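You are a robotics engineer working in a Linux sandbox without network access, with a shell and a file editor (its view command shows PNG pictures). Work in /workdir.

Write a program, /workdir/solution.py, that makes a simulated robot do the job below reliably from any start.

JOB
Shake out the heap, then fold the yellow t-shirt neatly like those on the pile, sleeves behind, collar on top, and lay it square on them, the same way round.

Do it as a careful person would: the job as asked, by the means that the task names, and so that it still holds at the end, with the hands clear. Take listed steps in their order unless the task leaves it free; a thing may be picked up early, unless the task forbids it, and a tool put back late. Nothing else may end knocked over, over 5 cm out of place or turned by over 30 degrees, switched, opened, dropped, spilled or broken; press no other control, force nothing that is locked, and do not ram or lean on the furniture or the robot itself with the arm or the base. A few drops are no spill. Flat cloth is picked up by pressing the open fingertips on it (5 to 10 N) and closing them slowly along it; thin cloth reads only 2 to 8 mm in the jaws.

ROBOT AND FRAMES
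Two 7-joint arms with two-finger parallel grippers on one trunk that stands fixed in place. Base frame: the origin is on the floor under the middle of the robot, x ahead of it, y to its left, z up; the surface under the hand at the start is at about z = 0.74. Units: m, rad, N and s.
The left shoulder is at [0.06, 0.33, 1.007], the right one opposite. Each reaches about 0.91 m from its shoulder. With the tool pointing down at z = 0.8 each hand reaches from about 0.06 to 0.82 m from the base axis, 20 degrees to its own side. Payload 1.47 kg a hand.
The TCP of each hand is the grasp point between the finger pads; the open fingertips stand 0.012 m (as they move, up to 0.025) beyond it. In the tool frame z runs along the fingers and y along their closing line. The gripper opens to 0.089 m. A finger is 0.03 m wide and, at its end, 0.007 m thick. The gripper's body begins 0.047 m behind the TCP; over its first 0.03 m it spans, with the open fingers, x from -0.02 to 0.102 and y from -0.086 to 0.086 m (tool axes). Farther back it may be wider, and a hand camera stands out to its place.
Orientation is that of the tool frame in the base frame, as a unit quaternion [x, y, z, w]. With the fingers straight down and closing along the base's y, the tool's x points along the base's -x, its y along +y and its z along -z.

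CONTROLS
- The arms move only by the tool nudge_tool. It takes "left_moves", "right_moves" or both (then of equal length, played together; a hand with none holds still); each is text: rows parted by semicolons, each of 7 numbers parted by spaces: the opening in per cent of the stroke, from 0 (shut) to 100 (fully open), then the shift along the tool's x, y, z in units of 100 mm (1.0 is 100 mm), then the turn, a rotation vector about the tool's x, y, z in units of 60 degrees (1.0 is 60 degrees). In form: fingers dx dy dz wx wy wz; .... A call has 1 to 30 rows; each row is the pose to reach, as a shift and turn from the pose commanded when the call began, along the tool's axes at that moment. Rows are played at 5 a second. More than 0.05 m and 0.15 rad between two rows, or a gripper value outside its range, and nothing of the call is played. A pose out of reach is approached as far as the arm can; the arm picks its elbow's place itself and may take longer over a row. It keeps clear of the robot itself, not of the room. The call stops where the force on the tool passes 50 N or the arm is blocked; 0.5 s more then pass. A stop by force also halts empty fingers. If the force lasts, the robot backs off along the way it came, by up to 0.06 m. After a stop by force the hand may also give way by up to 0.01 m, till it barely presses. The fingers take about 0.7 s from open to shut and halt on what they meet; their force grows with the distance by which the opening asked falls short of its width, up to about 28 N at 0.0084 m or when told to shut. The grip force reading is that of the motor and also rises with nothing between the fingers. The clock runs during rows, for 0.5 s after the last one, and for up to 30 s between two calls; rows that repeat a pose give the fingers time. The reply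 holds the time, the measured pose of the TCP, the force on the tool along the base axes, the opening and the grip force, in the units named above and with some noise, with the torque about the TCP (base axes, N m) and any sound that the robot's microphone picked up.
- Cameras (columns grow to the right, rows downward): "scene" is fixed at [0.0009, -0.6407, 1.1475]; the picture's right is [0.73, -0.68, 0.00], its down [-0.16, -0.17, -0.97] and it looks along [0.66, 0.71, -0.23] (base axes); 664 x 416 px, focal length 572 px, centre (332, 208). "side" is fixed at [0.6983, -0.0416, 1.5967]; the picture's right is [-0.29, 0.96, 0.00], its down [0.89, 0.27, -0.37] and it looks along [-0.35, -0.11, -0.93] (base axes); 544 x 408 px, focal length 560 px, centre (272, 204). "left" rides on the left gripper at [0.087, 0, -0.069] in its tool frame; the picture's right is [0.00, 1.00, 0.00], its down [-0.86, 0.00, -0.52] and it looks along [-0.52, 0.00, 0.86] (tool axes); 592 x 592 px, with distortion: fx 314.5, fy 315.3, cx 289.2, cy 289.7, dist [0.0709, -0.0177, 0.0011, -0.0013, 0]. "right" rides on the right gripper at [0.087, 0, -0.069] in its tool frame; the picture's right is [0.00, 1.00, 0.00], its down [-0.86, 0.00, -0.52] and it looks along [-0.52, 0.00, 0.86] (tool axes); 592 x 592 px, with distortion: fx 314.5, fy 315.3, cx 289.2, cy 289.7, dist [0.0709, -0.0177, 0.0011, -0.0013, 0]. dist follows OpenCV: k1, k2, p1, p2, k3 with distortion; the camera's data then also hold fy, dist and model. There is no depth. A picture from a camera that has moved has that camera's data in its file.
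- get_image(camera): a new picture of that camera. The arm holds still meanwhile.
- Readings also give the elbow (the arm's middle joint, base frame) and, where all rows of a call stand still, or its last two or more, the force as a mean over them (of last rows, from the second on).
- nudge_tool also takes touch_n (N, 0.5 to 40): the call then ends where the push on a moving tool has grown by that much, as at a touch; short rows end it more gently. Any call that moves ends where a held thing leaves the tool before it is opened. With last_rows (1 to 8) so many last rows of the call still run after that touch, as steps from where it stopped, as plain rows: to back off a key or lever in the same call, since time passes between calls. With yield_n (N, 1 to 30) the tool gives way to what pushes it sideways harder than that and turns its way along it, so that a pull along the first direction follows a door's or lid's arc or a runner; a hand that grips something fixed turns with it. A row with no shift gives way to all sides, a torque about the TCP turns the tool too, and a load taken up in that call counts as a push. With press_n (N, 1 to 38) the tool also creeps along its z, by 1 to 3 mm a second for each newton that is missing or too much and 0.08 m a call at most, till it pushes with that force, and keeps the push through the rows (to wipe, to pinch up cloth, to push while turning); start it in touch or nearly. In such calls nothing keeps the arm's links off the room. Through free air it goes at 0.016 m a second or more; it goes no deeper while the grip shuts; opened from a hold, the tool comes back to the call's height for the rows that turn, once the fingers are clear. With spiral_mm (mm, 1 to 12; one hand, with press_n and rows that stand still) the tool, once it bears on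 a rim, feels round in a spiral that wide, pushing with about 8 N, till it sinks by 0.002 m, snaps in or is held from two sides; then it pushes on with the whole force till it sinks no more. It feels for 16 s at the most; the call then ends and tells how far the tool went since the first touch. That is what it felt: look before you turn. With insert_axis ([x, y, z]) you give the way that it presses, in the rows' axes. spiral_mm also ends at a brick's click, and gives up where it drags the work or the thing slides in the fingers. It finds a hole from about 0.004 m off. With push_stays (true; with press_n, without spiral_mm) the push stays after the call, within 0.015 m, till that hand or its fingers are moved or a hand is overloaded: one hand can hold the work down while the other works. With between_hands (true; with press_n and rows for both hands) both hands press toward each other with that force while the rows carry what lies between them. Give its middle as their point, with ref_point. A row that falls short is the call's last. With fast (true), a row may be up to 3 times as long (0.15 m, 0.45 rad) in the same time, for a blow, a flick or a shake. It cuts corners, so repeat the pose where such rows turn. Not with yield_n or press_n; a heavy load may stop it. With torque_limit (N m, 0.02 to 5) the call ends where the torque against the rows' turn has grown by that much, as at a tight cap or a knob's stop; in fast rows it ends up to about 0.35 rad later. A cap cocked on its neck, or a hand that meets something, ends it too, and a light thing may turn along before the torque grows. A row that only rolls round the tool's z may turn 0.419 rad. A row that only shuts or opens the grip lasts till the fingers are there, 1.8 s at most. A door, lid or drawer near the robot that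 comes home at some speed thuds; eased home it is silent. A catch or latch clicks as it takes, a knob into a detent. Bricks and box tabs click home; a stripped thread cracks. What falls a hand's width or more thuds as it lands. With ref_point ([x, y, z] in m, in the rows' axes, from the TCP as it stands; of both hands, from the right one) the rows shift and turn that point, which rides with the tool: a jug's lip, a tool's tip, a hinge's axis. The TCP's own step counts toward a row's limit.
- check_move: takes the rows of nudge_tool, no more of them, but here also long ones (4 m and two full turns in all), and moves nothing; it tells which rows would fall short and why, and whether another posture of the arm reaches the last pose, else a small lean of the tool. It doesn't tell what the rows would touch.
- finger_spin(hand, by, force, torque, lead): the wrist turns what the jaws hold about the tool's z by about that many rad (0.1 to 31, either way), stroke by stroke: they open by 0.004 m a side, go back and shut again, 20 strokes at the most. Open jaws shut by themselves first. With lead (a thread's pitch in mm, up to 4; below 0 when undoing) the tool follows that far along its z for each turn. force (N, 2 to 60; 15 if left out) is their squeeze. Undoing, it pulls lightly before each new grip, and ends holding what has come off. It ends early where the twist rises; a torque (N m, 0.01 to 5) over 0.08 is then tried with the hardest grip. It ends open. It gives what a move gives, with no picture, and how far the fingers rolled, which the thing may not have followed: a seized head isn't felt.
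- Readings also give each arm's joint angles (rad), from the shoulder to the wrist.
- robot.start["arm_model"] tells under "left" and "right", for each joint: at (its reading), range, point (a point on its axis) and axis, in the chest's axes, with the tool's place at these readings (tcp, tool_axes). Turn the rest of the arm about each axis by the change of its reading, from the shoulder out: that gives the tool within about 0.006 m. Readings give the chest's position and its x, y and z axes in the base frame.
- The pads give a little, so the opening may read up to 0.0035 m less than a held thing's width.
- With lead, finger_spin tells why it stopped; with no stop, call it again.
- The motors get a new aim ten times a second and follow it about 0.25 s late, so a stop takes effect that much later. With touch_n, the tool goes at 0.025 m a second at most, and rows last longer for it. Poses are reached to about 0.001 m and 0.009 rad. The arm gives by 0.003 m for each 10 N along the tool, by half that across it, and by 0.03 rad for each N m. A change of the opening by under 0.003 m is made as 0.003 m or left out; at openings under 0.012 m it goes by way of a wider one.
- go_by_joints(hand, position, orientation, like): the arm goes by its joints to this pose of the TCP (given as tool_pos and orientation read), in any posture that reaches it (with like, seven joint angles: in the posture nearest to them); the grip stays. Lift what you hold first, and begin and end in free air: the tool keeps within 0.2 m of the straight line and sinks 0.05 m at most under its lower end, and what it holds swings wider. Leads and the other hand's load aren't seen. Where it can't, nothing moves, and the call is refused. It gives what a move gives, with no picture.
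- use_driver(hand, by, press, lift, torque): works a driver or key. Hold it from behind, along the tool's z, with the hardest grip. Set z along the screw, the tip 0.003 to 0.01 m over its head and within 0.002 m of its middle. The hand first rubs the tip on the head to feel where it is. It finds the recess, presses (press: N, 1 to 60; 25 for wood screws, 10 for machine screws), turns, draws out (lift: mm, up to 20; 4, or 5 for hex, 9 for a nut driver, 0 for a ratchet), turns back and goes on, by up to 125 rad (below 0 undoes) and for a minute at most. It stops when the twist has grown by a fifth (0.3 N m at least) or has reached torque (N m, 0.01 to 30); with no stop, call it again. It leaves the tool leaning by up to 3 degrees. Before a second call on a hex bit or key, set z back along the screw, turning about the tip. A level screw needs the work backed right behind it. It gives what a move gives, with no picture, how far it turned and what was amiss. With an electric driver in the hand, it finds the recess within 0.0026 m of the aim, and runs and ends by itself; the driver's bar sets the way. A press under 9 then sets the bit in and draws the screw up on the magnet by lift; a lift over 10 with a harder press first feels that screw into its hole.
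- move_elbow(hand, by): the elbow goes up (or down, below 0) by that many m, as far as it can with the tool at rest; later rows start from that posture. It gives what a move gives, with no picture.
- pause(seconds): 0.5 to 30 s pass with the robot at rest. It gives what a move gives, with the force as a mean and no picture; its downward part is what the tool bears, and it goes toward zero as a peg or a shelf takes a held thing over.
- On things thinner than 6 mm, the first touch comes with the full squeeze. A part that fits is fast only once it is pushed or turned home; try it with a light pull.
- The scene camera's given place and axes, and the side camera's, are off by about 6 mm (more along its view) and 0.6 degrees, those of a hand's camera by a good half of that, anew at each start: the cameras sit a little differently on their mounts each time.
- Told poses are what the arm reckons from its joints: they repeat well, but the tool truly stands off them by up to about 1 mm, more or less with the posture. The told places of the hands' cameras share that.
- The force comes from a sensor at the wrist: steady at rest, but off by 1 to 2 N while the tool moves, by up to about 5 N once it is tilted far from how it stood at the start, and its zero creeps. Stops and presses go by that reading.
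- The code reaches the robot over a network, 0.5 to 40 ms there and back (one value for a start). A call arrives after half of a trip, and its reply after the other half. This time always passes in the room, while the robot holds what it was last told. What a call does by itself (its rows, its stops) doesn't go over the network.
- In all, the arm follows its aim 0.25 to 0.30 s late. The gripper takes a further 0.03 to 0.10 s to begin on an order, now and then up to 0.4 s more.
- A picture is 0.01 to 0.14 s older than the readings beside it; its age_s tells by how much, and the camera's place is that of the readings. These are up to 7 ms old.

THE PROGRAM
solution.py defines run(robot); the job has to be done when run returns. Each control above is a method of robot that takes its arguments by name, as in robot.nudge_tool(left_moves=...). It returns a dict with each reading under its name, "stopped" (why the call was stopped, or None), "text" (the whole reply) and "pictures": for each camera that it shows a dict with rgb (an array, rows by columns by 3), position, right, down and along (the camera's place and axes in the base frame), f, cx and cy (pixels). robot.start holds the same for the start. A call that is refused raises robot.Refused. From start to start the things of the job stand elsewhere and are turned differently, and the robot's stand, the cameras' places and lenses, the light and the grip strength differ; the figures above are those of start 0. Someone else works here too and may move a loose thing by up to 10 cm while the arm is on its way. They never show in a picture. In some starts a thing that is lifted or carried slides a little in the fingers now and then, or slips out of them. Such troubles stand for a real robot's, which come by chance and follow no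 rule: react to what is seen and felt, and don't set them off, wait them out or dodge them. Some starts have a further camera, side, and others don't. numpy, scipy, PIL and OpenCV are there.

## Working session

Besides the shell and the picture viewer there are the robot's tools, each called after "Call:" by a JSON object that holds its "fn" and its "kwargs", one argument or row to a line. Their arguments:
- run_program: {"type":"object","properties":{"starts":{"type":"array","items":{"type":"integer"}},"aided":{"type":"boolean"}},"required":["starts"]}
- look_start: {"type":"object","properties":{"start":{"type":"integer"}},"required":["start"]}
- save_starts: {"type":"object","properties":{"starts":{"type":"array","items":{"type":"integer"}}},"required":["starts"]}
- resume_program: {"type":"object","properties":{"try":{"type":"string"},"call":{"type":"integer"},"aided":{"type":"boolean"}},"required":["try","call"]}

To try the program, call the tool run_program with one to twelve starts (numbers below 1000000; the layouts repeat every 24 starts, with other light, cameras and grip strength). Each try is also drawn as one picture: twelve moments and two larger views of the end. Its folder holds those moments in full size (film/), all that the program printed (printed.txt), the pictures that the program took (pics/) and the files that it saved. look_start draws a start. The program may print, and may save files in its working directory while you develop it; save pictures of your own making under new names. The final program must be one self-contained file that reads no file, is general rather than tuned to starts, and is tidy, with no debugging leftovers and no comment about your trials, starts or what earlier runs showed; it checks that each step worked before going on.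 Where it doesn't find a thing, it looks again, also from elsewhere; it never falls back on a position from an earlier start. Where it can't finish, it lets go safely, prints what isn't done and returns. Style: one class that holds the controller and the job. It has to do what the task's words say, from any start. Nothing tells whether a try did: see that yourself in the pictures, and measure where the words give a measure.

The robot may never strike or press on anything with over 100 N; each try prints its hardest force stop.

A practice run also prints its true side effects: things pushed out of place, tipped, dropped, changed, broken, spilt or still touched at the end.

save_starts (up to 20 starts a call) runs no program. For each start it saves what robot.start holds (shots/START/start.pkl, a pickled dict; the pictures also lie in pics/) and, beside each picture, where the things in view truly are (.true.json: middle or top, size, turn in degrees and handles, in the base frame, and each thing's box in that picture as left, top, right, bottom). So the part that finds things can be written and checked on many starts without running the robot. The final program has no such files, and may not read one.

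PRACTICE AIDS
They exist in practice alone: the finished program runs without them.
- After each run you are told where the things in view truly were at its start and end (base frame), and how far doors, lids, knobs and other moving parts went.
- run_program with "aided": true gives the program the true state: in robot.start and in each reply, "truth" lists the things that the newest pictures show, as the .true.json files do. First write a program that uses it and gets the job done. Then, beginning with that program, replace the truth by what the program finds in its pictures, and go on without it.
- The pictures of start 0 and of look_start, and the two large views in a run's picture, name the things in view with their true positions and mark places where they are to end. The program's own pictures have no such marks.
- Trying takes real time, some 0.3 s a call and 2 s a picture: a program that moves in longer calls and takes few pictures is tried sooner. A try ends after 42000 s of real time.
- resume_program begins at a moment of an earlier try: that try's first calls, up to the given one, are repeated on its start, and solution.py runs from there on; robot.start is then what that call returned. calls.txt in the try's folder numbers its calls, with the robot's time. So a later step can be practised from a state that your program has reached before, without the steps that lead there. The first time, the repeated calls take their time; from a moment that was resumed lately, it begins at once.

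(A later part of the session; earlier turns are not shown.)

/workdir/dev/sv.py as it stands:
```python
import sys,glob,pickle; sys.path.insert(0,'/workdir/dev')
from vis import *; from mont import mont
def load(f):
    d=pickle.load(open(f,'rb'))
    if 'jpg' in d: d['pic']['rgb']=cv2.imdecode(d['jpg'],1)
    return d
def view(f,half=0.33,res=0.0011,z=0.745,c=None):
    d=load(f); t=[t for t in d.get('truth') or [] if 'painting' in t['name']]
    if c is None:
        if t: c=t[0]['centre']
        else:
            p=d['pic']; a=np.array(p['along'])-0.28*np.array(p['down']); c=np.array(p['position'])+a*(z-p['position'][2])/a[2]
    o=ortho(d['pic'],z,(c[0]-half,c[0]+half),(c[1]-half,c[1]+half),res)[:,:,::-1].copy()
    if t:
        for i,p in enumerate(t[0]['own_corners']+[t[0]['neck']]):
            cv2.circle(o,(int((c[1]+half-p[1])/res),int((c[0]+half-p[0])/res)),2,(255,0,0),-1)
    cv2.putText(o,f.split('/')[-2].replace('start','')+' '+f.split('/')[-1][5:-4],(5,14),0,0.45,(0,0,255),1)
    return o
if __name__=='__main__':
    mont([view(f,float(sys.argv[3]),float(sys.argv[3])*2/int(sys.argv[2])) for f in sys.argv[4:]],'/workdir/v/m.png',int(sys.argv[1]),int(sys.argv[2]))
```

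```bash
cd /workdir; cat src/job.py; cat src/tail.py; cat dev/e6.py; cat dev/build.sh
```

```text
    # ---- looking ----

    def picture(self, hand):
        """A picture from a hand's camera, with the camera's known error taken out."""
        picture = self.robot.get_image(camera=hand)['pictures'][hand]
        error = self.camera_error[hand] * np.exp(1j * self.aim[hand][3])
        return {**picture, 'position': np.array(picture['position']) - [error.real, error.imag, 0.0]}

    def view_from(self, hand, place, height, lean, z, yaw=0.0):
        other = HANDS[hand == 'left']
        self.travel({hand: self.viewpoint(hand, place, height, lean, yaw), other: self.parked(other)}, 3)
        return self.plan(self.picture(hand), z)

    def calibrate(self, hand, place, height, z):
        """Find a camera's error: it turns with the hand, while flat cloth seen from one place stays where it is."""
        views, turns = [], []
        for roll in (-1.2, 1.2):
            views.append(self.view_from(hand, place, height, 0.25, z, self.bearing(self.outward(hand, place)) + SIDE[hand] * roll))
            turns.append(np.exp(1j * self.aim[hand][3]))
        self.camera_error[hand] += complex(*self.offset(*views, place)) / (turns[1] - turns[0])

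    def parked(self, hand):
        """A pose out of the way of the other hand and its camera."""
        y = SIDE[hand] * max(0.36, SIDE[hand] * self.area.origin[1] + 0.55)
        return self.pose(hand, (0.36, np.clip(y, -0.7, 0.85)), 1.08, SIDE[hand] * 0.4, opening=100.0)

    def travel(self, goals, dwell=0):
        """Rise clear of the things on the table, then go quickly to these poses."""
        ways = {}
        for hand, goal in goals.items():
            ways[hand] = [goal]
            if any(self.aim[other][2] < HOVER - 0.03 for other in goals):
                ways[hand].insert(0, self.shifted(hand, UP * max(0.0, HOVER - self.aim[hand][2])))
        return self.move(ways, QUICK, dwell)

    def survey(self):
        self.travel({hand: self.viewpoint(hand, (0.53, SIDE[hand] * 0.24), 1.33, 0.47) for hand in HANDS}, 3)
        pictures = {hand: self.picture(hand) for hand in HANDS}
        self.left_edge = self.table_edge(self.plan(pictures['left'], TABLE), np.array([0.6, 0.1]), np.array([0, 1.0]))[1]
        self.near_edge = self.table_edge(self.plan(pictures['right'], TABLE), np.array([0.45, -0.24]), np.array([-1.0, 0]))[0]
        piles = [(abs(pile.centre[1] - picture['position'][1]), pile) for picture in pictures.values()
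                 for pile in self.find_pile(self.plan(picture, self.pile_top))]
        self.pile = min(piles, key=lambda item: item[0])[1]
        self.area = self.choose_area()
        masks = [self.find_shirt(self.plan(picture, TABLE + 0.005))[0] for picture in pictures.values()]
        masks = [mask for mask in masks if mask is not None]
        return self.places(max(masks, key=np.sum)).mean(0) if masks else self.in_frame(self.area, 0.25)

    def choose_area(self):
        """Where the shirt is best spread: on the table, clear of the pile and in reach of both hands."""
        along = np.array([0.0, 0.0, 0.27, 0.27, 0.33, 0.33, 0.42, 0.42, 0.15, 0.15])
        side = np.array([0.19, -0.19, 0.22, -0.22, 0.255, -0.255, 0.14, -0.14, 0.17, -0.17])
        best, area = np.inf, None
        for x, y, angle in itertools.product(np.arange(0.03, 0.13, 0.02), np.arange(0.14, 0.42, 0.01), np.arange(-0.4, 0.41, 0.05)):
            frame = SimpleNamespace(origin=np.array([self.near_edge + x, self.left_edge - y]), up=self.heading(angle))
            rim = self.in_frame(frame, along, side)
            room = np.r_[rim[:, 0] - self.near_edge - 0.025, self.left_edge - rim[:, 1], self.pile_distance(rim) - 0.01]
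            far = max(np.linalg.norm(self.in_frame(frame, 0.45, SIDE[hand] * 0.15) - SHOULDER[hand][:2]) for hand in HANDS)
            cost = (10 * np.maximum(-room, 0).sum() + 0.6 * np.maximum(0.02 - room, 0).sum() + 0.12 * abs(angle)
                    + 0.3 * max(far - 0.72, 0) + 4 * max(far - 0.87, 0) + 0.5 * max(0.33 - frame.origin[0], 0))
            if cost < best:
                best, area = cost, frame
        return area

    def look(self, place=None, height=1.3, lean=0.52):
        """Look down with the left hand's camera until all of the shirt is in sight; the shirt as a mask."""
        place = self.in_frame(self.area, 0.1) if place is None else place
        for attempt in range(4):
            self.view = self.view_from('left', place, height, lean, TABLE + 0.005)
            mask, whole = self.find_shirt(self.view)
            if whole:
                return mask
            place = self.survey() if mask is None else self.places(mask).mean(0)
            height, lean = min(height + 0.05 * attempt, 1.36), 0.28
        raise RuntimeError('the shirt is not in sight')

    def look_at_pile(self):
        """Measure the pile's place anew, from straight above."""
        for attempt in range(4):
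            piles = self.find_pile(self.view_from('right', self.pile.centre, 1.2 + 0.04 * attempt, 0.25, self.pile_top))
            if piles:
                pile = min(piles, key=lambda pile: np.linalg.norm(pile.centre - self.pile.centre))
                moved = np.linalg.norm(pile.centre - self.pile.centre)
                self.pile.centre, self.pile.up, self.pile.mark = pile.centre, pile.up, pile.mark
                if moved < 0.04:
                    return
        raise RuntimeError('the pile is not in sight')

    # ---- handling cloth ----

    def grip(self, hand, spot, out, camera=None, anchor=1.0, splay=(0.0, 0.0), roll_limit=2.1, opening=50.0):
        """The pose that sets a hand on the cloth for a pinch, and what that pose costs.

        The jaws close along the way out over the cloth's edge and meet at the spot; with an anchor of 1 the inner
        finger stays where it is. Where the arm must lean to get there, it leans about the closing line, which is
        turned as far as that takes.
        """
        outward = self.outward(hand, spot)
        camera = outward if camera is None else camera
        for turn, extra in sorted(itertools.product(np.linspace(-1.5, 1.5, 21), np.arange(0, 0.75, 0.03)),
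                                  key=lambda pair: abs(pair[0]) + 2 * pair[1]):
            line = self.heading(self.bearing(out) + turn)
            normal = self.across(line)
            rolls = [self.wrap(self.bearing(sign * normal) - self.bearing(outward)) for sign in (1, -1)]
            yaw = max((self.bearing(outward) + roll for roll in rolls if abs(roll) < roll_limit),
                      key=lambda yaw: self.heading(yaw) @ camera)
            lean = np.clip(normal @ splay + extra * np.sign(normal @ outward), -0.75, 0.75)
            pose = self.pose(hand, spot + anchor * line * (opening - 6) * STROKE / 2, TABLE + 0.015 * np.sin(abs(lean)),
                             yaw, lean * normal, opening)
            best = SimpleNamespace(pose=pose, spot=spot, line=line, anchor=anchor, cost=abs(turn) + 2 * extra)
            if self.stretch(hand, pose) <= ARM:
                return best
        best.cost = 9.0
        return best

    def grips_side_by_side(self, frame, half, goal, opening):
        """Pinches for both hands close together, to be carried to the goal; at most one camera faces the other hand."""
        def roll(hand):
            return max(abs(self.bearing(end.up) + SIDE[hand] * np.pi / 2
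                           - self.bearing(self.outward(hand, self.in_frame(end, 0.0, SIDE[hand] * half)))) for end in (frame, goal))
        inward = max(HANDS, key=roll) if max(map(roll, HANDS)) > 2.2 else None
        self.splay = {hand: self.P['splay'] + 0.1 * (hand == inward) for hand in HANDS}
        grips = {}
        for hand in HANDS:
            aside = SIDE[hand] * self.across(frame.up)
            grips[hand] = self.grip(hand, frame.origin + half * aside, -frame.up, -aside if hand == inward else aside,
                                    splay=-self.splay[hand] * aside, roll_limit=2.8, opening=opening)
        self.facing = {hand: SIDE[hand] * np.pi / 2 * (-1 if hand == inward else 1) for hand in HANDS}
        return grips

    def clearance(self, grip):
        """How far the fingers of a pinch stay from the pile."""
        reach = grip.pose[6] * STROKE / 2 + 0.018
        rim = [grip.pose[:2] + a * reach * grip.line + b * 0.016 * self.across(grip.line)
               for a in (-1, -0.5, 0, 0.5, 1) for b in (-1, 1)]
        return self.pile_distance(rim).min()

    def holds(self, hand):
        return 0.0012 < self.reading[hand + '_finger_gap'] < 0.016

    def press(self, hands, force):
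        """Lower the fingertips until they bear on what is under them."""
        for _ in range(5):
            self.play({hand: [self.aim[hand]] * 4 for hand in hands}, press_n=force)
            if all(self.reading[hand + '_force'][2] > 0.65 * force for hand in hands):
                return True
        return False

    def pinch(self, grips, thickness=0.0):
        """Press the open fingertips on the cloth and close them slowly along it; False, with open jaws, at a miss."""
        def raised(height):
            return {hand: grip.pose + np.r_[UP * height, 0, 0, 0, 0] for hand, grip in grips.items()}
        idle = {hand: self.parked(hand) for hand in HANDS if hand not in grips}
        if not (self.travel({**idle, **raised(HOVER - TABLE)}) and self.move(raised(0.01 + thickness))):
            return False
        self.press(list(grips), 7)
        count = int(max(grip.pose[6] for grip in grips.values()) / 5)
        rows = {hand: [self.shifted(hand, np.r_[-grip.anchor * (grip.pose[6] - max(opening, 6)) * STROKE / 2 * grip.line, 0.0], opening)
                       for opening in [*np.linspace(grip.pose[6], 14, count)[1:], 0.0]] for hand, grip in grips.items()}
        if self.play(rows, press_n=7) and all(self.holds(hand) for hand in grips):
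            return True
        self.let_go(list(grips))
        return False

    def carry(self, ways, speed=0.22, dwell=0):
        """Move with the cloth, which has to stay in the jaws."""
        self.move(ways, speed, dwell)
        if not all(self.holds(hand) for hand in ways):
            raise RuntimeError('the shirt slipped out of the fingers')

    def let_go(self, hands, away=(0.0, 0.0), opening=32.0):
        self.move({hand: [self.shifted(hand, opening=opening), self.shifted(hand, np.r_[away, 0.004], opening),
                          self.shifted(hand, np.r_[away, 0.05], opening)] for hand in hands}, 0.15)

    def pair(self, frame, half, points):
        """Waypoints for both hands, side by side along a frame: place, height and, if given, forward lean."""
        left = self.across(frame.up)
        return {hand: [self.pose(hand, self.in_frame(frame, along, SIDE[hand] * half), z, self.bearing(frame.up) + self.facing[hand],
                                 sum(lean) * frame.up - SIDE[hand] * self.splay[hand] * left)
                       for along, z, *lean in points] for hand in HANDS}

    def hold_square_to(self, up):
        """Note how the hands stand to the cloth that they hold far apart."""
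        self.facing = {hand: self.aim[hand][3] - self.bearing(up) for hand in HANDS}
        self.splay = dict.fromkeys(HANDS, 0.0)

    def shake(self, half, along, z):
        self.carry(self.pair(self.area, half, [(along, z - 0.07), (along, z), (along, z - 0.07), (along, z)]), 0.65, 2)

    # ---- the job ----

    def corner_grip(self, hand, corner, line):
        options = []
        for inset, aside, turn in itertools.product((0.02, 0.03, 0.04), (0, -0.5, 0.5), (0, 0.4, -0.4, 0.8, -0.8, 1.2, -1.2, 1.57)):
            spot = corner.place - inset * self.heading(self.bearing(corner.out) + aside)
            grip = self.grip(hand, spot, self.heading(self.bearing(line) + turn), corner.out, anchor=0.0)
            grip.cost += 40 * (inset - 0.02) + 0.5 * abs(aside) + 0.4 * abs(turn) + 300 * max(0.008 - self.clearance(grip), 0)
            options.append(grip)
            if grip.cost < 0.01:
                break
        return min(options, key=lambda grip: grip.cost)

    def shake_by_corners(self, mask):
        pair = max(itertools.combinations(self.corners(mask), 2),
                   key=lambda two: np.linalg.norm(two[0].place - two[1].place) + 0.02 * (two[0].turn + two[1].turn))
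        left, right = sorted(pair, key=lambda corner: -corner.place[1])
        ahead = -self.across(self.unit(left.place - right.place))
        if not self.pinch({'left': self.corner_grip('left', left, ahead), 'right': self.corner_grip('right', right, ahead)}):
            return False
        area = self.area
        self.hold_square_to(ahead)
        self.carry({hand: [self.shifted(hand, UP * 0.1)] + way for hand, way in self.pair(area, 0.2, [(0.12, 1.15)]).items()})
        self.move(self.pair(area, 0.28, [(0.12, 1.15)]), 0.025, touch_n=2.5)
        half = np.linalg.norm(self.aim['left'][:2] - self.aim['right'][:2]) / 2 - 0.008
        self.shake(half, 0.12, 1.15)
        self.carry(self.pair(area, half, [(0.0, 1.1), (0.0, 1.04), (0.14, 0.89), (0.26, 0.8), (0.34, 0.765)]))
        self.let_go(HANDS)
        return True

    def shake_by_hem(self, mask, hem):
        grips = {}
        for hand in HANDS:
            along, side = self.farthest(mask, hem, [-1, SIDE[hand]])
            grips[hand] = self.grip(hand, self.in_frame(hem, along + 0.022, side - SIDE[hand] * 0.018), -hem.up,
                                    SIDE[hand] * self.across(hem.up))
        if not self.pinch(grips):
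            return False
        area = self.area
        half = np.linalg.norm(self.aim['left'][:2] - self.aim['right'][:2]) / 2
        self.hold_square_to(hem.up)
        self.carry(self.pair(area, half, [(0.1, 0.9), (0.25, 1.26)]))
        self.shake(half, 0.25, 1.26)
        self.carry(self.pair(area, half, [(0.46, 1.22)]))
        self.carry(self.pair(area, half, [(0.46, 1.16), (0.29, 0.97), (0.12, 0.81), (0.05, 0.765), (0.024, 0.752)]), self.P['fling'])
        self.let_go(HANDS, -0.01 * area.up)
        return True

    def fold_over(self, spot, target):
        """With the hand that is better placed, pinch the cloth's edge at a spot and lay it over to the target."""
        out = self.unit(spot - target)
        grips = {hand: self.grip(hand, spot, out) for hand in HANDS}

        def awkward(hand):
            distances = [np.linalg.norm(place - SHOULDER[hand][:2]) for place in (spot, target)]
            return grips[hand].cost + max(distances) + 8 * max(0.31 - distances[0], 0)
        hand = min(HANDS, key=awkward)
        if self.pinch({hand: grips[hand]}):
            start = self.aim[hand]
            span = np.linalg.norm(target - spot)
            self.move({hand: [self.pose(hand, start[:2] + share * (target - start[:2]), TABLE + 0.014 + rise * span, lean=start[4:6])
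                              for share, rise in ARC]}, 0.16)
            self.let_go([hand], -0.008 * out)

    def fold_side(self, shirt, side, along, line, flat_reach):
        """Fold one side of the shirt over a line along it, by its edge at this place along it."""
        for attempt in range(4):
            reach = self.extent(self.mask, self.in_frame(shirt, along), side * self.across(shirt.up), [-0.008, 0.0, 0.008])
            if reach < line + 0.03:
                return
            inset = 0.023 + 0.005 * attempt
            self.fold_over(self.in_frame(shirt, along, side * (reach - inset)),
                           self.in_frame(shirt, along, side * (2 * line - max(reach, flat_reach) + inset)))
            self.mask = self.look()
        raise RuntimeError('a side would not fold')

    def fold_sides(self, shirt):
        half = self.pile.width / 2 - 0.003
        folds = [(side, along, line, self.extent(self.mask, self.in_frame(shirt, along), side * self.across(shirt.up), [-0.008, 0.0, 0.008]))
                 for along, line in ((0.024, half), (self.P['sleeve'] * shirt.length, half - self.P['over'])) for side in (-1, 1)]
        for fold in folds:
            self.robot.tag = ('hem%d' if fold[1] < 0.1 else 'side%d') % fold[0]
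            self.fold_side(shirt, *fold)

    def fold_half(self, strip):
        """With both hands, lay the hem onto the shoulders."""
        start, end = 0.022, strip.length - self.P['short'] - 0.022
        corners = [self.farthest(self.mask, strip, [-1, SIDE[hand]], end=0.05) for hand in HANDS]
        half = max((corners[0][1] - corners[1][1]) / 2 - 0.024, 0.064)
        hem = SimpleNamespace(origin=self.in_frame(strip, start, (corners[0][1] + corners[1][1]) / 2), up=strip.up)
        goal = SimpleNamespace(origin=self.in_frame(strip, end), up=strip.up)
        if not self.pinch(self.grips_side_by_side(hem, half, goal, 50.0), 0.004):
            return False
        span = end - start
        self.carry(self.pair(strip, half, [(start + share * span, TABLE + 0.024 + 1.1 * rise * span) for share, rise in ARC]), 0.16)
        self.let_go(HANDS, 0.015 * strip.up)
        return True

    def turning_place(self):
        """Where the packet's middle is to lie once it is turned: clear of the pile and in reach of both hands."""
        best, place = np.inf, None
        for along, side, turn in itertools.product(np.arange(0.14, 0.35, 0.02), np.arange(-0.16, 0.17, 0.02), np.arange(-0.4, 0.41, 0.1)):
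            frame = SimpleNamespace(origin=self.in_frame(self.area, along, side), up=self.heading(self.bearing(self.area.up) + turn))
            room = np.array([frame.origin[0] - self.near_edge, self.left_edge - frame.origin[1], self.pile_distance(frame.origin)]) - 0.17
            distances = np.array([np.linalg.norm(self.in_frame(frame, -0.08, SIDE[hand] * 0.065) - SHOULDER[hand][:2]) for hand in HANDS])
            cost = (10 * np.maximum(-room, 0).sum() + 2 * np.maximum(np.abs(distances - 0.53) - 0.16, 0).sum() + 0.3 * abs(side)
                    + 0.3 * abs(along - 0.32) + 0.03 * abs(self.wrap(self.bearing(frame.up) - self.bearing(self.pile.up))) + 0.06 * abs(turn))
            if cost < best:
                best, place = cost, frame
        return place

    def spin(self, packet, goal):
        """Turn the packet on the table, under the open fingertips of one hand, until its collar is near."""
        start, end = self.in_frame(packet, packet.length / 2), goal.origin
        hand = min(HANDS, key=lambda hand: max(abs(np.linalg.norm(place - SHOULDER[hand][:2]) - 0.5) for place in (start, end)))
        turn = self.wrap(self.bearing(-goal.up) - self.bearing(packet.up)) * self.P['gain']
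        middle = np.mean([self.bearing(self.outward(hand, place)) for place in (start, end)])
        base = self.bearing(packet.up) + self.P['phase']
        yaw = min((base + half * np.pi for half in range(-2, 3)), key=lambda yaw: abs(yaw + turn / 2 - middle))
        yaw = np.clip(yaw + turn / 2 - middle, abs(turn) / 2 - ROLL + 0.2, ROLL - 0.2 - abs(turn) / 2) + middle - turn / 2
        other = HANDS[hand == 'left']
        self.travel({hand: self.pose(hand, start, HOVER, yaw, opening=100.0), other: self.parked(other)})
        self.move({hand: self.pose(hand, start, TABLE + 0.02)}, 0.12)
        self.press([hand], self.P['press'])
        self.move({hand: self.pose(hand, end, self.aim[hand][2], yaw + turn)}, 0.05, press_n=self.P['press'])
        self.move({hand: self.shifted(hand, UP * 0.06)}, 0.12)

    def stack(self, packet):
        """Take the packet by its open end with both hands and lay it on the pile, turning it over."""
        pile, top = self.pile, self.pile_top
        half, catch = 0.068, self.P['catch']
        end = SimpleNamespace(origin=self.in_frame(packet, packet.length - catch), up=-packet.up)
        goal = SimpleNamespace(origin=pile.centre - packet.length / 2 * pile.up, up=pile.up)
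        if not self.pinch(self.grips_side_by_side(end, half, goal, 20 + catch / STROKE), 0.006):
            return False
        drop = packet.length - catch
        self.carry(self.pair(end, half, [(0.015, 0.79), (0.06, 0.89), (0.11, top + drop + 0.05)]), 0.18)
        self.carry(self.pair(goal, half, [(0.008, top + drop + 0.04)]), 0.2, 4)
        self.hook()
        way = [(0.008, 0.97), (0.3, 0.87), (0.6, 0.64), (0.85, 0.36), (0.98, 0.12)][:self.P['steps']]
        self.carry(self.pair(goal, half, [(0.008 + along * drop, top + height * drop) for along, height in way]), 0.12)
        self.hook()
        self.let_go(HANDS, (0.02 if self.P['steps'] == 5 else 0.0) * pile.up, 40.0)
        return True


def run(robot):
    ShirtFolder(robot).work()
KEYS=@KEYS@
ORDER=[0,1,2,3,4,5,8,9,10,12,13,14]
class Dev(ShirtFolder):
    def hook(s):
        s.robot.tag='hang'; s.robot.get_image(camera='scene')
    def work(s):
        k=s.robot.start['left_tool_pos']; n=min(KEYS,key=lambda n:np.linalg.norm(np.array(KEYS[n])-k)); i=ORDER.index(n) if n in ORDER else n%12
        s.P=dict(splay=0.1,fling=[0.22,0.45,0.7][i%3],sleeve=[0.70,0.74][i%2],over=[0.0,0.006][i//6],short=0.012,press=[9,13][i//2%2],gain=1.05,phase=[0,np.pi/2][i//6],catch=[0.034,0.044][i%2],steps=[4,5,5,4,3,4,5,4,5,4,3,4][i])
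        print('layout',n,s.P)
        s.robot.tag='over'; heap=s.survey(); print(s.near_edge,s.left_edge,s.pile,s.area)
        s.robot.tag='calr'; s.calibrate('right',s.pile.centre,1.2,s.pile_top); s.look_at_pile(); print(s.camera_error,s.pile)
        for attempt in range(3):
            s.robot.tag='heap'; m=s.look(heap-[0.02,0],1.2,0.3)
            if s.shake_by_corners(m): break
        s.robot.tag='cal'; s.calibrate('left',s.in_frame(s.area,0.2),1.3,TABLE+0.005); print(s.camera_error)
        for attempt in range(3):
            s.robot.tag='lay1'; m=s.look(); hem=s.square_up(m,s.find_hem(m),0.04,0.2); print(hem)
            if s.shake_by_hem(m,hem): break
        s.robot.tag='lay2'; s.mask=m=s.look(); shirt=s.square_up(m,s.find_hem(m),0.05,0.22); print(shirt)
        s.fold_sides(shirt)
        for attempt in range(3):
            strip=s.square_up(s.mask,shirt,0.03,0.37); print(strip)
            if s.fold_half(strip): break
            s.mask=s.look()
        else: return
        s.robot.tag='half'; m=s.look(s.in_frame(strip,0.28),1.25,0.4); packet=s.find_packet(m,strip.up); print(packet)
        s.goal=goal=s.turning_place(); print('goal',goal)
        for attempt in range(5):
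            if packet.up@goal.up>-0.9: s.spin(packet,goal)
            else:
                s.robot.tag='pile'; s.look_at_pile(); print(s.pile)
                if s.stack(packet): break
            s.robot.tag='turned'; m=s.look(goal.origin-[0.02,0],1.25,0.3); packet=s.find_packet(m,-goal.up); print(packet)
        s.robot.tag='end'; s.view_from('right',s.pile.centre,1.2,0.25,0.8)
        s.travel({'right':s.parked('right')}); s.robot.get_image(camera='scene')
#!/bin/bash
cd /workdir
parts="src/head.py src/motion.py src/see.py src/job.py"
if [ -z "$1" ]; then cat $parts src/tail.py > solution.py; else cat $parts dev/devbase.py dev/$1.py > solution.py
[ -f dev/keys.txt ] || (cd dev; python3 -c "from lay import L; print({n:d['key'] for n,d in L.items()})" > keys.txt)
python3 - <<'F'
s=open('solution.py').read().replace('@KEYS@',open('dev/keys.txt').read().strip()); open('solution.py','w').write(s)
F
fi
python3 -m py_compile solution.py
```

View /workdir/v/m.png

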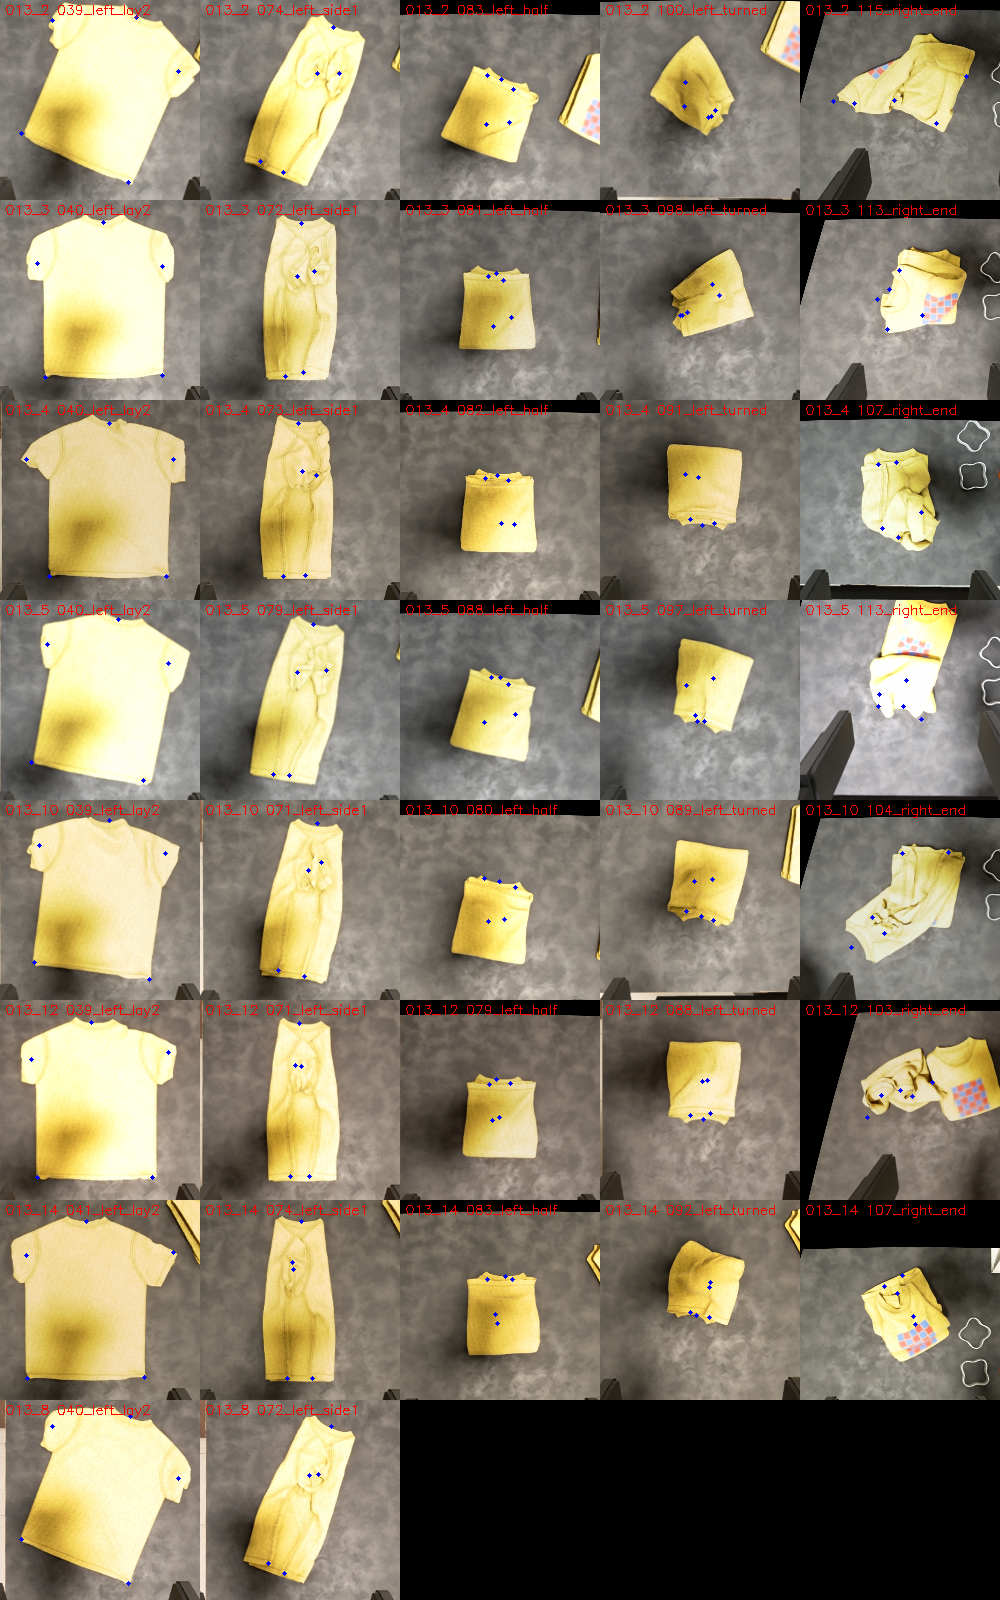

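```bash
cd /workdir; ls runs/013_start4 runs/013_start4/*/ | head -120; cat runs/013_start4/log.txt | tail -40; cat dev/devbase.py; cat dev/st2.py
```

```text
runs/013_start4:
calls.txt
film
film.png
log.txt
pics
printed.txt
shot_003_left_over.pkl
shot_004_right_over.pkl
shot_006_right_calr.pkl
shot_008_right_calr.pkl
shot_010_right_calr.pkl
shot_012_left_heap.pkl
shot_024_left_cal.pkl
shot_026_left_cal.pkl
shot_028_left_lay1.pkl
shot_040_left_lay2.pkl
shot_048_left_hem-1.pkl
shot_056_left_hem1.pkl
shot_064_left_side-1.pkl
shot_073_left_side1.pkl
shot_082_left_half.pkl
shot_091_left_turned.pkl
shot_093_right_pile.pkl
shot_102_scene_hang.pkl
shot_104_scene_hang.pkl
shot_107_right_end.pkl
shot_109_scene_end.pkl
solution.py

runs/013_start4/film/:
00_0s.png
01_20s.png
02_37s.png
03_56s.png
04_75s.png
05_87s.png
06_105s.png
07_119s.png
08_142s.png
09_168s.png
10_184s.png
11_192s.png

runs/013_start4/pics/:
000_left.json
000_left.png
000_right.json
000_right.png
000_scene.json
000_scene.png
000_side.json
000_side.png
003_left.json
003_left.png
004_right.json
004_right.png
007_right.json
007_right.png
009_right.json
009_right.png
011_right.json
011_right.png
014_left.json
014_left.png
030_left.json
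030_left.png
032_left.json
032_left.png
034_left.json
034_left.png
050_left.json
050_left.png
060_left.json
060_left.png
070_left.json
070_left.png
081_left.json
081_left.png
092_left.json
092_left.png
103_left.json
103_left.png
114_left.json
114_left.png
116_right.json
116_right.png
127_scene.json
127_scene.png
129_scene.json
129_scene.png
132_right.json
132_right.png
134_scene.json
134_scene.png
[76 134.1|1770]   . nudge 4 {'press_n': 7} L[0.304 0.265 0.769] F[0.0, -0.2, 3.6] g0.0447/0 q(0.6 -0.3 -0.5 3.0 -0.1 0.4 1.8) R[0.297 0.131 0.770] F[-0.4, -0.5, 0.7] g0.0441/0 q(1.6 0.5 -0.5 2.2 0.7 0.4 -1.0)
[77 135.5|1791]   . nudge 4 {'press_n': 7} L[0.305 0.264 0.768] F[0.2, 1.3, 5.6] g0.0452/0 q(0.6 -0.3 -0.5 3.0 -0.1 0.4 1.8) R[0.298 0.132 0.768] F[-0.2, -2.3, 5.9] g0.0444/0 q(1.5 0.5 -0.4 2.2 0.7 0.4 -1.0)
[78 138.1|1831]   . nudge 10 {'press_n': 7} L[0.323 0.264 0.769] F[-2.3, 0.7, 8.3] g0.0041/8 q(0.7 -0.2 -0.5 3.0 -0.0 0.4 1.7) R[0.316 0.131 0.769] F[-2.5, -0.9, 5.7] g0.0035/10 q(1.5 0.5 -0.4 2.1 0.7 0.5 -1.0)
[79 142.4|1890]   . nudge 18  L[0.707 0.255 0.785] F[0.0, -0.8, 0.1] g0.0041/7 q(0.4 0.9 -0.4 1.4 0.5 1.0 1.4) R[0.699 0.114 0.784] F[-0.8, -0.3, 0.0] g0.0035/10 q(0.7 1.2 -0.4 0.8 0.7 1.0 -1.2)
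[80 144.0|1914]   . nudge 4  L[0.722 0.254 0.835] F[0.4, -0.4, -0.8] g0.0281/0 q(0.4 0.9 -0.4 1.2 0.5 1.1 1.4) R[0.714 0.112 0.834] F[-0.2, 0.1, -0.2] g0.0287/0 q(0.7 1.2 -0.4 0.8 0.7 1.0 -1.2)
[81 147.0|1921]   . nudge 10 {'fast': True} L[0.527 0.190 1.149] F[0.8, -0.1, 0.0] g0.0887/0 q(0.7 -0.3 -0.3 1.9 -0.3 1.1 0.5) R[0.362 -0.360 1.103] F[0.0, -0.2, 0.3] g0.0887/0 q(0.7 -0.7 -0.5 2.2 -0.3 1.6 0.7)
[82 147.0|1922]   pic left half [0.719 0.159 0.745 0.725 0.222 0.751 0.599 0.144 0.761 0.602 0.178 0.754] [0.733 0.190 0.742] 0.27 0.779 [0.523 0.099 0.721 0.106 0.723 0.276 0.529 0.286]
  print: namespace(origin=array([0.52103473, 0.19255537]), up=array([ 0.99966285, -0.02596527]), half=np.float64(0.0985), length=np.float64(0.22100000000000003))
  print: goal namespace(origin=array([0.624, 0.192]), up=array([ 1.00000000e+00, -2.22044605e-16]))
[83 148.5|1924]   . nudge 3 {'fast': True} L[0.632 0.189 0.894] F[0.9, -0.5, 1.0] g0.0887/0 q(0.6 0.5 -0.4 1.6 0.2 1.1 0.8) R[0.360 -0.360 1.105] F[-0.2, 0.0, 0.5] g0.0887/0 q(0.7 -0.7 -0.5 2.2 -0.3 1.6 0.7)
[84 150.1|1931]   . nudge 5  L[0.630 0.190 0.782] F[0.1, -0.4, 0.3] g0.0887/0 q(0.5 0.7 -0.3 1.7 0.3 0.8 0.8)
[85 151.4|1951]   . nudge 4 {'press_n': 9} L[0.630 0.190 0.767] F[0.2, -0.5, 0.5] g0.0887/0 q(0.5 0.7 -0.3 1.7 0.3 0.8 0.8)
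[86 152.8|1979]   . nudge 4 {'press_n': 9} L[0.631 0.189 0.761] F[-1.3, -0.6, 7.5] g0.0896/1 q(0.5 0.7 -0.3 1.7 0.3 0.8 0.8)
[87 157.7|2129]   . nudge 21 {'press_n': 9} L[0.627 0.191 0.758] F[1.1, 0.2, 8.0] g0.0908/3 q(0.0 0.7 0.2 1.8 -0.2 0.7 -1.6)
[88 159.1|2174]   . nudge 4 {'press_n': 9} L[0.624 0.192 0.758] F[0.5, -0.7, 7.9] g0.0911/3 q(-0.1 0.7 0.4 1.8 -0.3 0.8 -2.1)
[89 160.2|2202]   . nudge 3  L[0.621 0.194 0.811] F[0.0, -0.3, -0.5] g0.0887/0 q(-0.1 0.6 0.4 1.8 -0.3 0.9 -2.1)
[89 160.2|2202]   >> stopped in row 3 (left hand): the held thing left the tool; the commanded pose is now the measured one
[90 163.1|2208]   . nudge 11 {'fast': True} L[0.541 0.192 1.159] F[0.6, 0.1, -0.3] g0.0887/0 q(-0.0 -0.1 0.3 1.7 -0.0 1.3 0.3) R[0.360 -0.359 1.104] F[-0.1, -0.1, 0.2] g0.0887/0 q(0.7 -0.7 -0.5 2.2 -0.3 1.6 0.7)
[91 163.1|2209]   pic left turned [0.539 0.226 0.746 0.528 0.161 0.747 0.660 0.239 0.760 0.652 0.205 0.754] [0.522 0.194 0.742] 0.26 0.778 [0.528 0.107 0.718 0.095 0.728 0.285 0.538 0.279]
  print: namespace(origin=array([0.73460091, 0.18783116]), up=array([-0.999067  ,  0.04318713]), half=np.float64(0.099), length=np.float64(0.222))
[92 165.4|2214]   . nudge 8 {'fast': True} L[0.359 0.742 1.103] F[0.2, -0.6, 0.1] g0.0887/0 q(-0.5 0.1 -0.5 1.5 0.1 1.5 -0.6) R[0.432 -0.189 1.112] F[-0.3, -0.1, 0.1] g0.0887/0 q(0.9 -0.5 -0.4 2.1 -0.3 1.3 0.6)
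[93 165.4|2215]   pic right pile [0.539 0.226 0.746 0.528 0.161 0.747 0.660 0.239 0.760 0.652 0.205 0.754] [0.522 0.194 0.742] 0.26 0.778 [0.528 0.107 0.718 0.095 0.728 0.285 0.538 0.279]
  print: namespace(centre=array([ 0.50159999, -0.18900001]), up=array([ 1.0000000e+00, -1.2246468e-16]), width=np.float64(0.179), length=np.float64(0.2192), mark=array([ 0.44299999, -0.18900001]))
[94 168.2|2221]   . nudge 6 {'fast': True} L[0.528 0.271 0.899] F[0.2, -0.5, 0.0] g0.0519/0 q(0.0 0.1 0.0 2.1 0.2 0.9 -1.7) R[0.523 0.127 0.898] F[-0.3, -0.2, -0.1] g0.0513/0 q(1.0 0.6 -0.3 1.4 0.3 1.1 2.2)
[95 170.2|2242]   . nudge 3  L[0.529 0.270 0.784] F[0.1, -0.4, -0.1] g0.0519/0 q(0.0 0.3 0.0 2.2 0.3 0.6 -1.8) R[0.523 0.127 0.783] F[-0.4, 0.0, 0.2] g0.0513/0 q(1.0 0.8 -0.3 1.5 0.4 0.8 2.2)
[96 171.6|2268]   . nudge 4 {'press_n': 7} L[0.529 0.267 0.773] F[0.5, -0.4, 0.6] g0.0519/0 q(0.0 0.3 0.0 2.2 0.3 0.6 -1.8) R[0.524 0.128 0.772] F[-0.7, -0.1, 1.1] g0.0513/0 q(1.0 0.8 -0.3 1.5 0.4 0.8 2.2)
[97 173.0|2299]   . nudge 4 {'press_n': 7} L[0.530 0.267 0.770] F[0.3, 0.2, 5.0] g0.0525/1 q(0.0 0.4 0.0 2.2 0.3 0.6 -1.8) R[0.525 0.129 0.768] F[-0.4, -1.6, 4.5] g0.0516/1 q(1.0 0.8 -0.3 1.5 0.4 0.8 2.2)
[98 174.4|2340]   . nudge 4 {'press_n': 7} L[0.531 0.267 0.769] F[0.7, 0.5, 6.0] g0.0528/2 q(0.0 0.4 0.0 2.2 0.4 0.6 -1.8) R[0.526 0.129 0.767] F[0.1, -1.5, 5.6] g0.0519/2 q(1.0 0.8 -0.3 1.5 0.4 0.8 2.2)
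[99 177.3|2418]   . nudge 11 {'press_n': 7} L[0.552 0.266 0.772] F[-2.3, 0.2, 7.7] g0.0035/7 q(0.0 0.4 0.0 2.1 0.3 0.6 -1.8) R[0.546 0.130 0.771] F[-2.7, 0.0, 8.2] g0.0064/12 q(0.9 0.9 -0.3 1.4 0.4 0.9 2.1)
[100 179.9|2475]   . nudge 10  L[0.660 0.264 1.039] F[0.3, -0.7, -0.7] g0.0035/7 q(0.0 0.5 0.0 1.2 0.2 1.5 -1.6) R[0.650 0.117 1.037] F[-0.3, 0.2, -1.0] g0.0049/27 q(0.8 0.8 -0.3 0.8 0.3 1.2 2.1)
[101 183.7|2532]   . nudge 16  L[0.399 -0.116 1.030] F[0.3, -0.6, -0.4] g0.0035/7 q(0.5 0.2 0.4 1.7 0.1 1.1 -0.7) R[0.399 -0.259 1.033] F[-0.1, 0.2, -0.2] g0.0049/28 q(0.7 -0.5 -0.4 2.3 -0.1 1.3 1.9)
[102 183.7|2533]   pic scene hang [0.371 -0.145 1.012 0.393 -0.229 1.022 0.357 -0.177 0.861 0.381 -0.195 0.857] [0.386 -0.273 0.952] 0.13 1.025 [0.332 -0.182 0.366 -0.298 0.466 -0.282 0.400 -0.096]
[103 186.1|2575]   . nudge 8  L[0.512 -0.116 0.922] F[-0.1, -0.7, -0.1] g0.0035/7 q(0.5 0.5 0.3 1.5 0.0 1.0 -0.8) R[0.512 -0.260 0.927] F[-0.3, 0.0, 0.0] g0.0049/28 q(0.7 -0.0 -0.6 2.2 0.1 1.0 1.6)
[104 186.1|2576]   pic scene hang [0.493 -0.145 0.907 0.506 -0.231 0.915 0.400 -0.159 0.816 0.399 -0.192 0.812] [0.478 -0.269 0.853] 0.21 0.919 [0.365 -0.140 0.411 -0.289 0.531 -0.271 0.512 -0.096]
[105 187.9|2602]   . nudge 4  L[0.512 -0.116 0.972] F[0.0, -0.7, -0.3] g0.0357/0 q(0.5 0.5 0.3 1.4 0.0 1.1 -0.8) R[0.511 -0.260 0.977] F[-0.4, 0.1, 0.1] g0.0360/0 q(0.7 -0.1 -0.6 2.1 0.1 1.1 1.7)
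[106 190.8|2608]   . nudge 11 {'fast': True} L[0.361 0.742 1.100] F[0.2, -0.5, -0.2] g0.0884/0 q(-0.4 0.1 -0.6 1.5 0.1 1.5 -0.6) R[0.435 -0.190 1.112] F[-0.2, -0.1, 0.2] g0.0887/0 q(1.0 -0.5 -0.5 2.1 -0.4 1.3 0.7)
[107 190.8|2609]   pic right end [0.564 -0.146 0.798 0.567 -0.194 0.796 0.389 -0.157 0.809 0.367 -0.200 0.783] [0.432 -0.262 0.815] 0.29 0.844 [0.385 -0.121 0.350 -0.290 0.590 -0.254 0.561 -0.090]
[108 192.1|2611]   . nudge 2 {'fast': True} R[0.360 -0.360 1.105] F[-0.3, 0.1, 0.2] g0.0887/0 q(0.8 -0.7 -0.6 2.2 -0.4 1.7 0.7)
[109 192.1|2611]   pic scene end [0.564 -0.146 0.798 0.567 -0.194 0.796 0.389 -0.157 0.809 0.367 -0.200 0.783] [0.432 -0.262 0.815] 0.29 0.844 [0.385 -0.121 0.350 -0.290 0.590 -0.254 0.561 -0.090]
[109 192.1|2611] end

import pickle, time, sys, traceback
LOG=open('log.txt','a')
def print(*a,**k):
    LOG.write('  print: '+' '.join(map(str,a))+'\n'); LOG.flush()
def f3(v): return '['+' '.join('%.3f'%x for x in np.ravel(v))+']'
class Spy:
    def __init__(s,robot):
        s.r=robot; s.start=robot.start; s.Refused=robot.Refused; s.n=0; s.t=robot.start.get('t',0); s.t0=time.time(); s.last=robot.start; s.truth=robot.start.get('truth'); s.tag=''
    def log(s,*a): LOG.write('[%d %.1f|%.0f] '%(s.n,s.t,time.time()-s.t0)+' '.join(map(str,a))+'\n'); LOG.flush()
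    def note(s,name,r,kw):
        s.n+=1; s.t=r.get('t',s.t); s.last=r
        hs=[h for h in HANDS if kw.get(h+'_moves')] or HANDS
        s.log('  .',name[:5],len((kw.get('left_moves') or kw.get('right_moves') or '').split(';')),{k:v for k,v in kw.items() if 'moves' not in k} or '',
              *['%s%s F%s g%.4f/%.0f q(%s)'%(h[0].upper(),f3(r[h+'_tool_pos']),r[h+'_force'],r[h+'_finger_gap'],r[h+'_grip_force'],' '.join('%.1f'%x for x in r[h+'_joint angles'])) for h in hs])
        for l in r['text'].split('\n'):
            if not l.startswith(('left_','right_','t:','chest','left joints','right joints')): s.log('  >>',l[:230])
        return r
    def nudge_tool(s,**kw): return s.note('nudge',s.r.nudge_tool(**kw),kw)
    def pause(s,**kw): return s.note('pause',s.r.pause(**kw),kw)
    def __getattr__(s,name):
        return lambda **kw: s.note(name,getattr(s.r,name)(**kw),kw)
    def get_image(s,camera):
        r=s.r.get_image(camera=camera); s.n+=1; s.truth=r.get('truth')
        t=[q for q in s.truth or [] if 'painting' in q['name']]
        s.log('  pic',camera,s.tag,*([f3(t[0]['own_corners']),f3(t[0]['neck']),t[0]['lies_open'],t[0]['top_z'],f3(np.array(t[0]['corners'])[:,:2])] if t else []))
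        p={k:v for k,v in r['pictures'][camera].items() if k!='rgb'}
        pickle.dump({'pic':p,'cam':camera,'tag':s.tag,'n':s.n,'jpg':cv2.imencode('.png',r['pictures'][camera]['rgb'])[1],'state':{k:v for k,v in s.last.items() if k not in('pictures','arm_model')},'truth':s.truth},open('shot_%03d_%s_%s.pkl'%(s.n,camera,s.tag),'wb'))
        return r
def run(robot):
    spy=Spy(robot)
    try: Dev(spy).work()
    except Exception as e:
        traceback.print_exc(file=LOG); sys.stdout.write('ERR '+repr(e)[:200]+'\n')
    spy.log('end'); LOG.flush()
# usage: st2.py run px half tags(comma; last shot of each, or tag#k) starts...  -> one row per start
import sys,glob,re; sys.path.insert(0,'/workdir/dev')
from sv import *
run,px,half,tags=sys.argv[1],int(sys.argv[2]),float(sys.argv[3]),sys.argv[4].split(',')
cols=int(sys.argv[5])
ds=[f'/workdir/runs/{run}_start{n}' for n in sys.argv[6:]] or sorted(glob.glob(f'/workdir/runs/{run}_*'),key=lambda d:int(re.findall(r'\d+$',d)[0]))
ims=[]
for d in ds:
    for t in tags:
        t,_,k=t.partition('#'); fs=[f for f in sorted(glob.glob(d+'/shot*_%s.pkl'%t)) if 'scene' not in f and '_side_' not in f]
        if len(fs)<=int(k or 0): ims.append(np.zeros((px,px,3),np.uint8)); continue
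        f=fs[int(k or -1)]; q=load(f); c=None
        tr=[t for t in q.get('truth') or [] if 'painting' in t['name']]
        if tr: P=np.array(tr[0]['own_corners']+[tr[0]['neck']]); c=(P.min(0)+P.max(0))/2 if half>0.22 else tr[0]['centre']
        elif q.get('focus') is not None: c=q['focus']
        ims.append(view(f,half,2*half/px,0.795 if t=='end' else 0.745,c))
mont(ims,'/workdir/v/m.png',cols,px)
```

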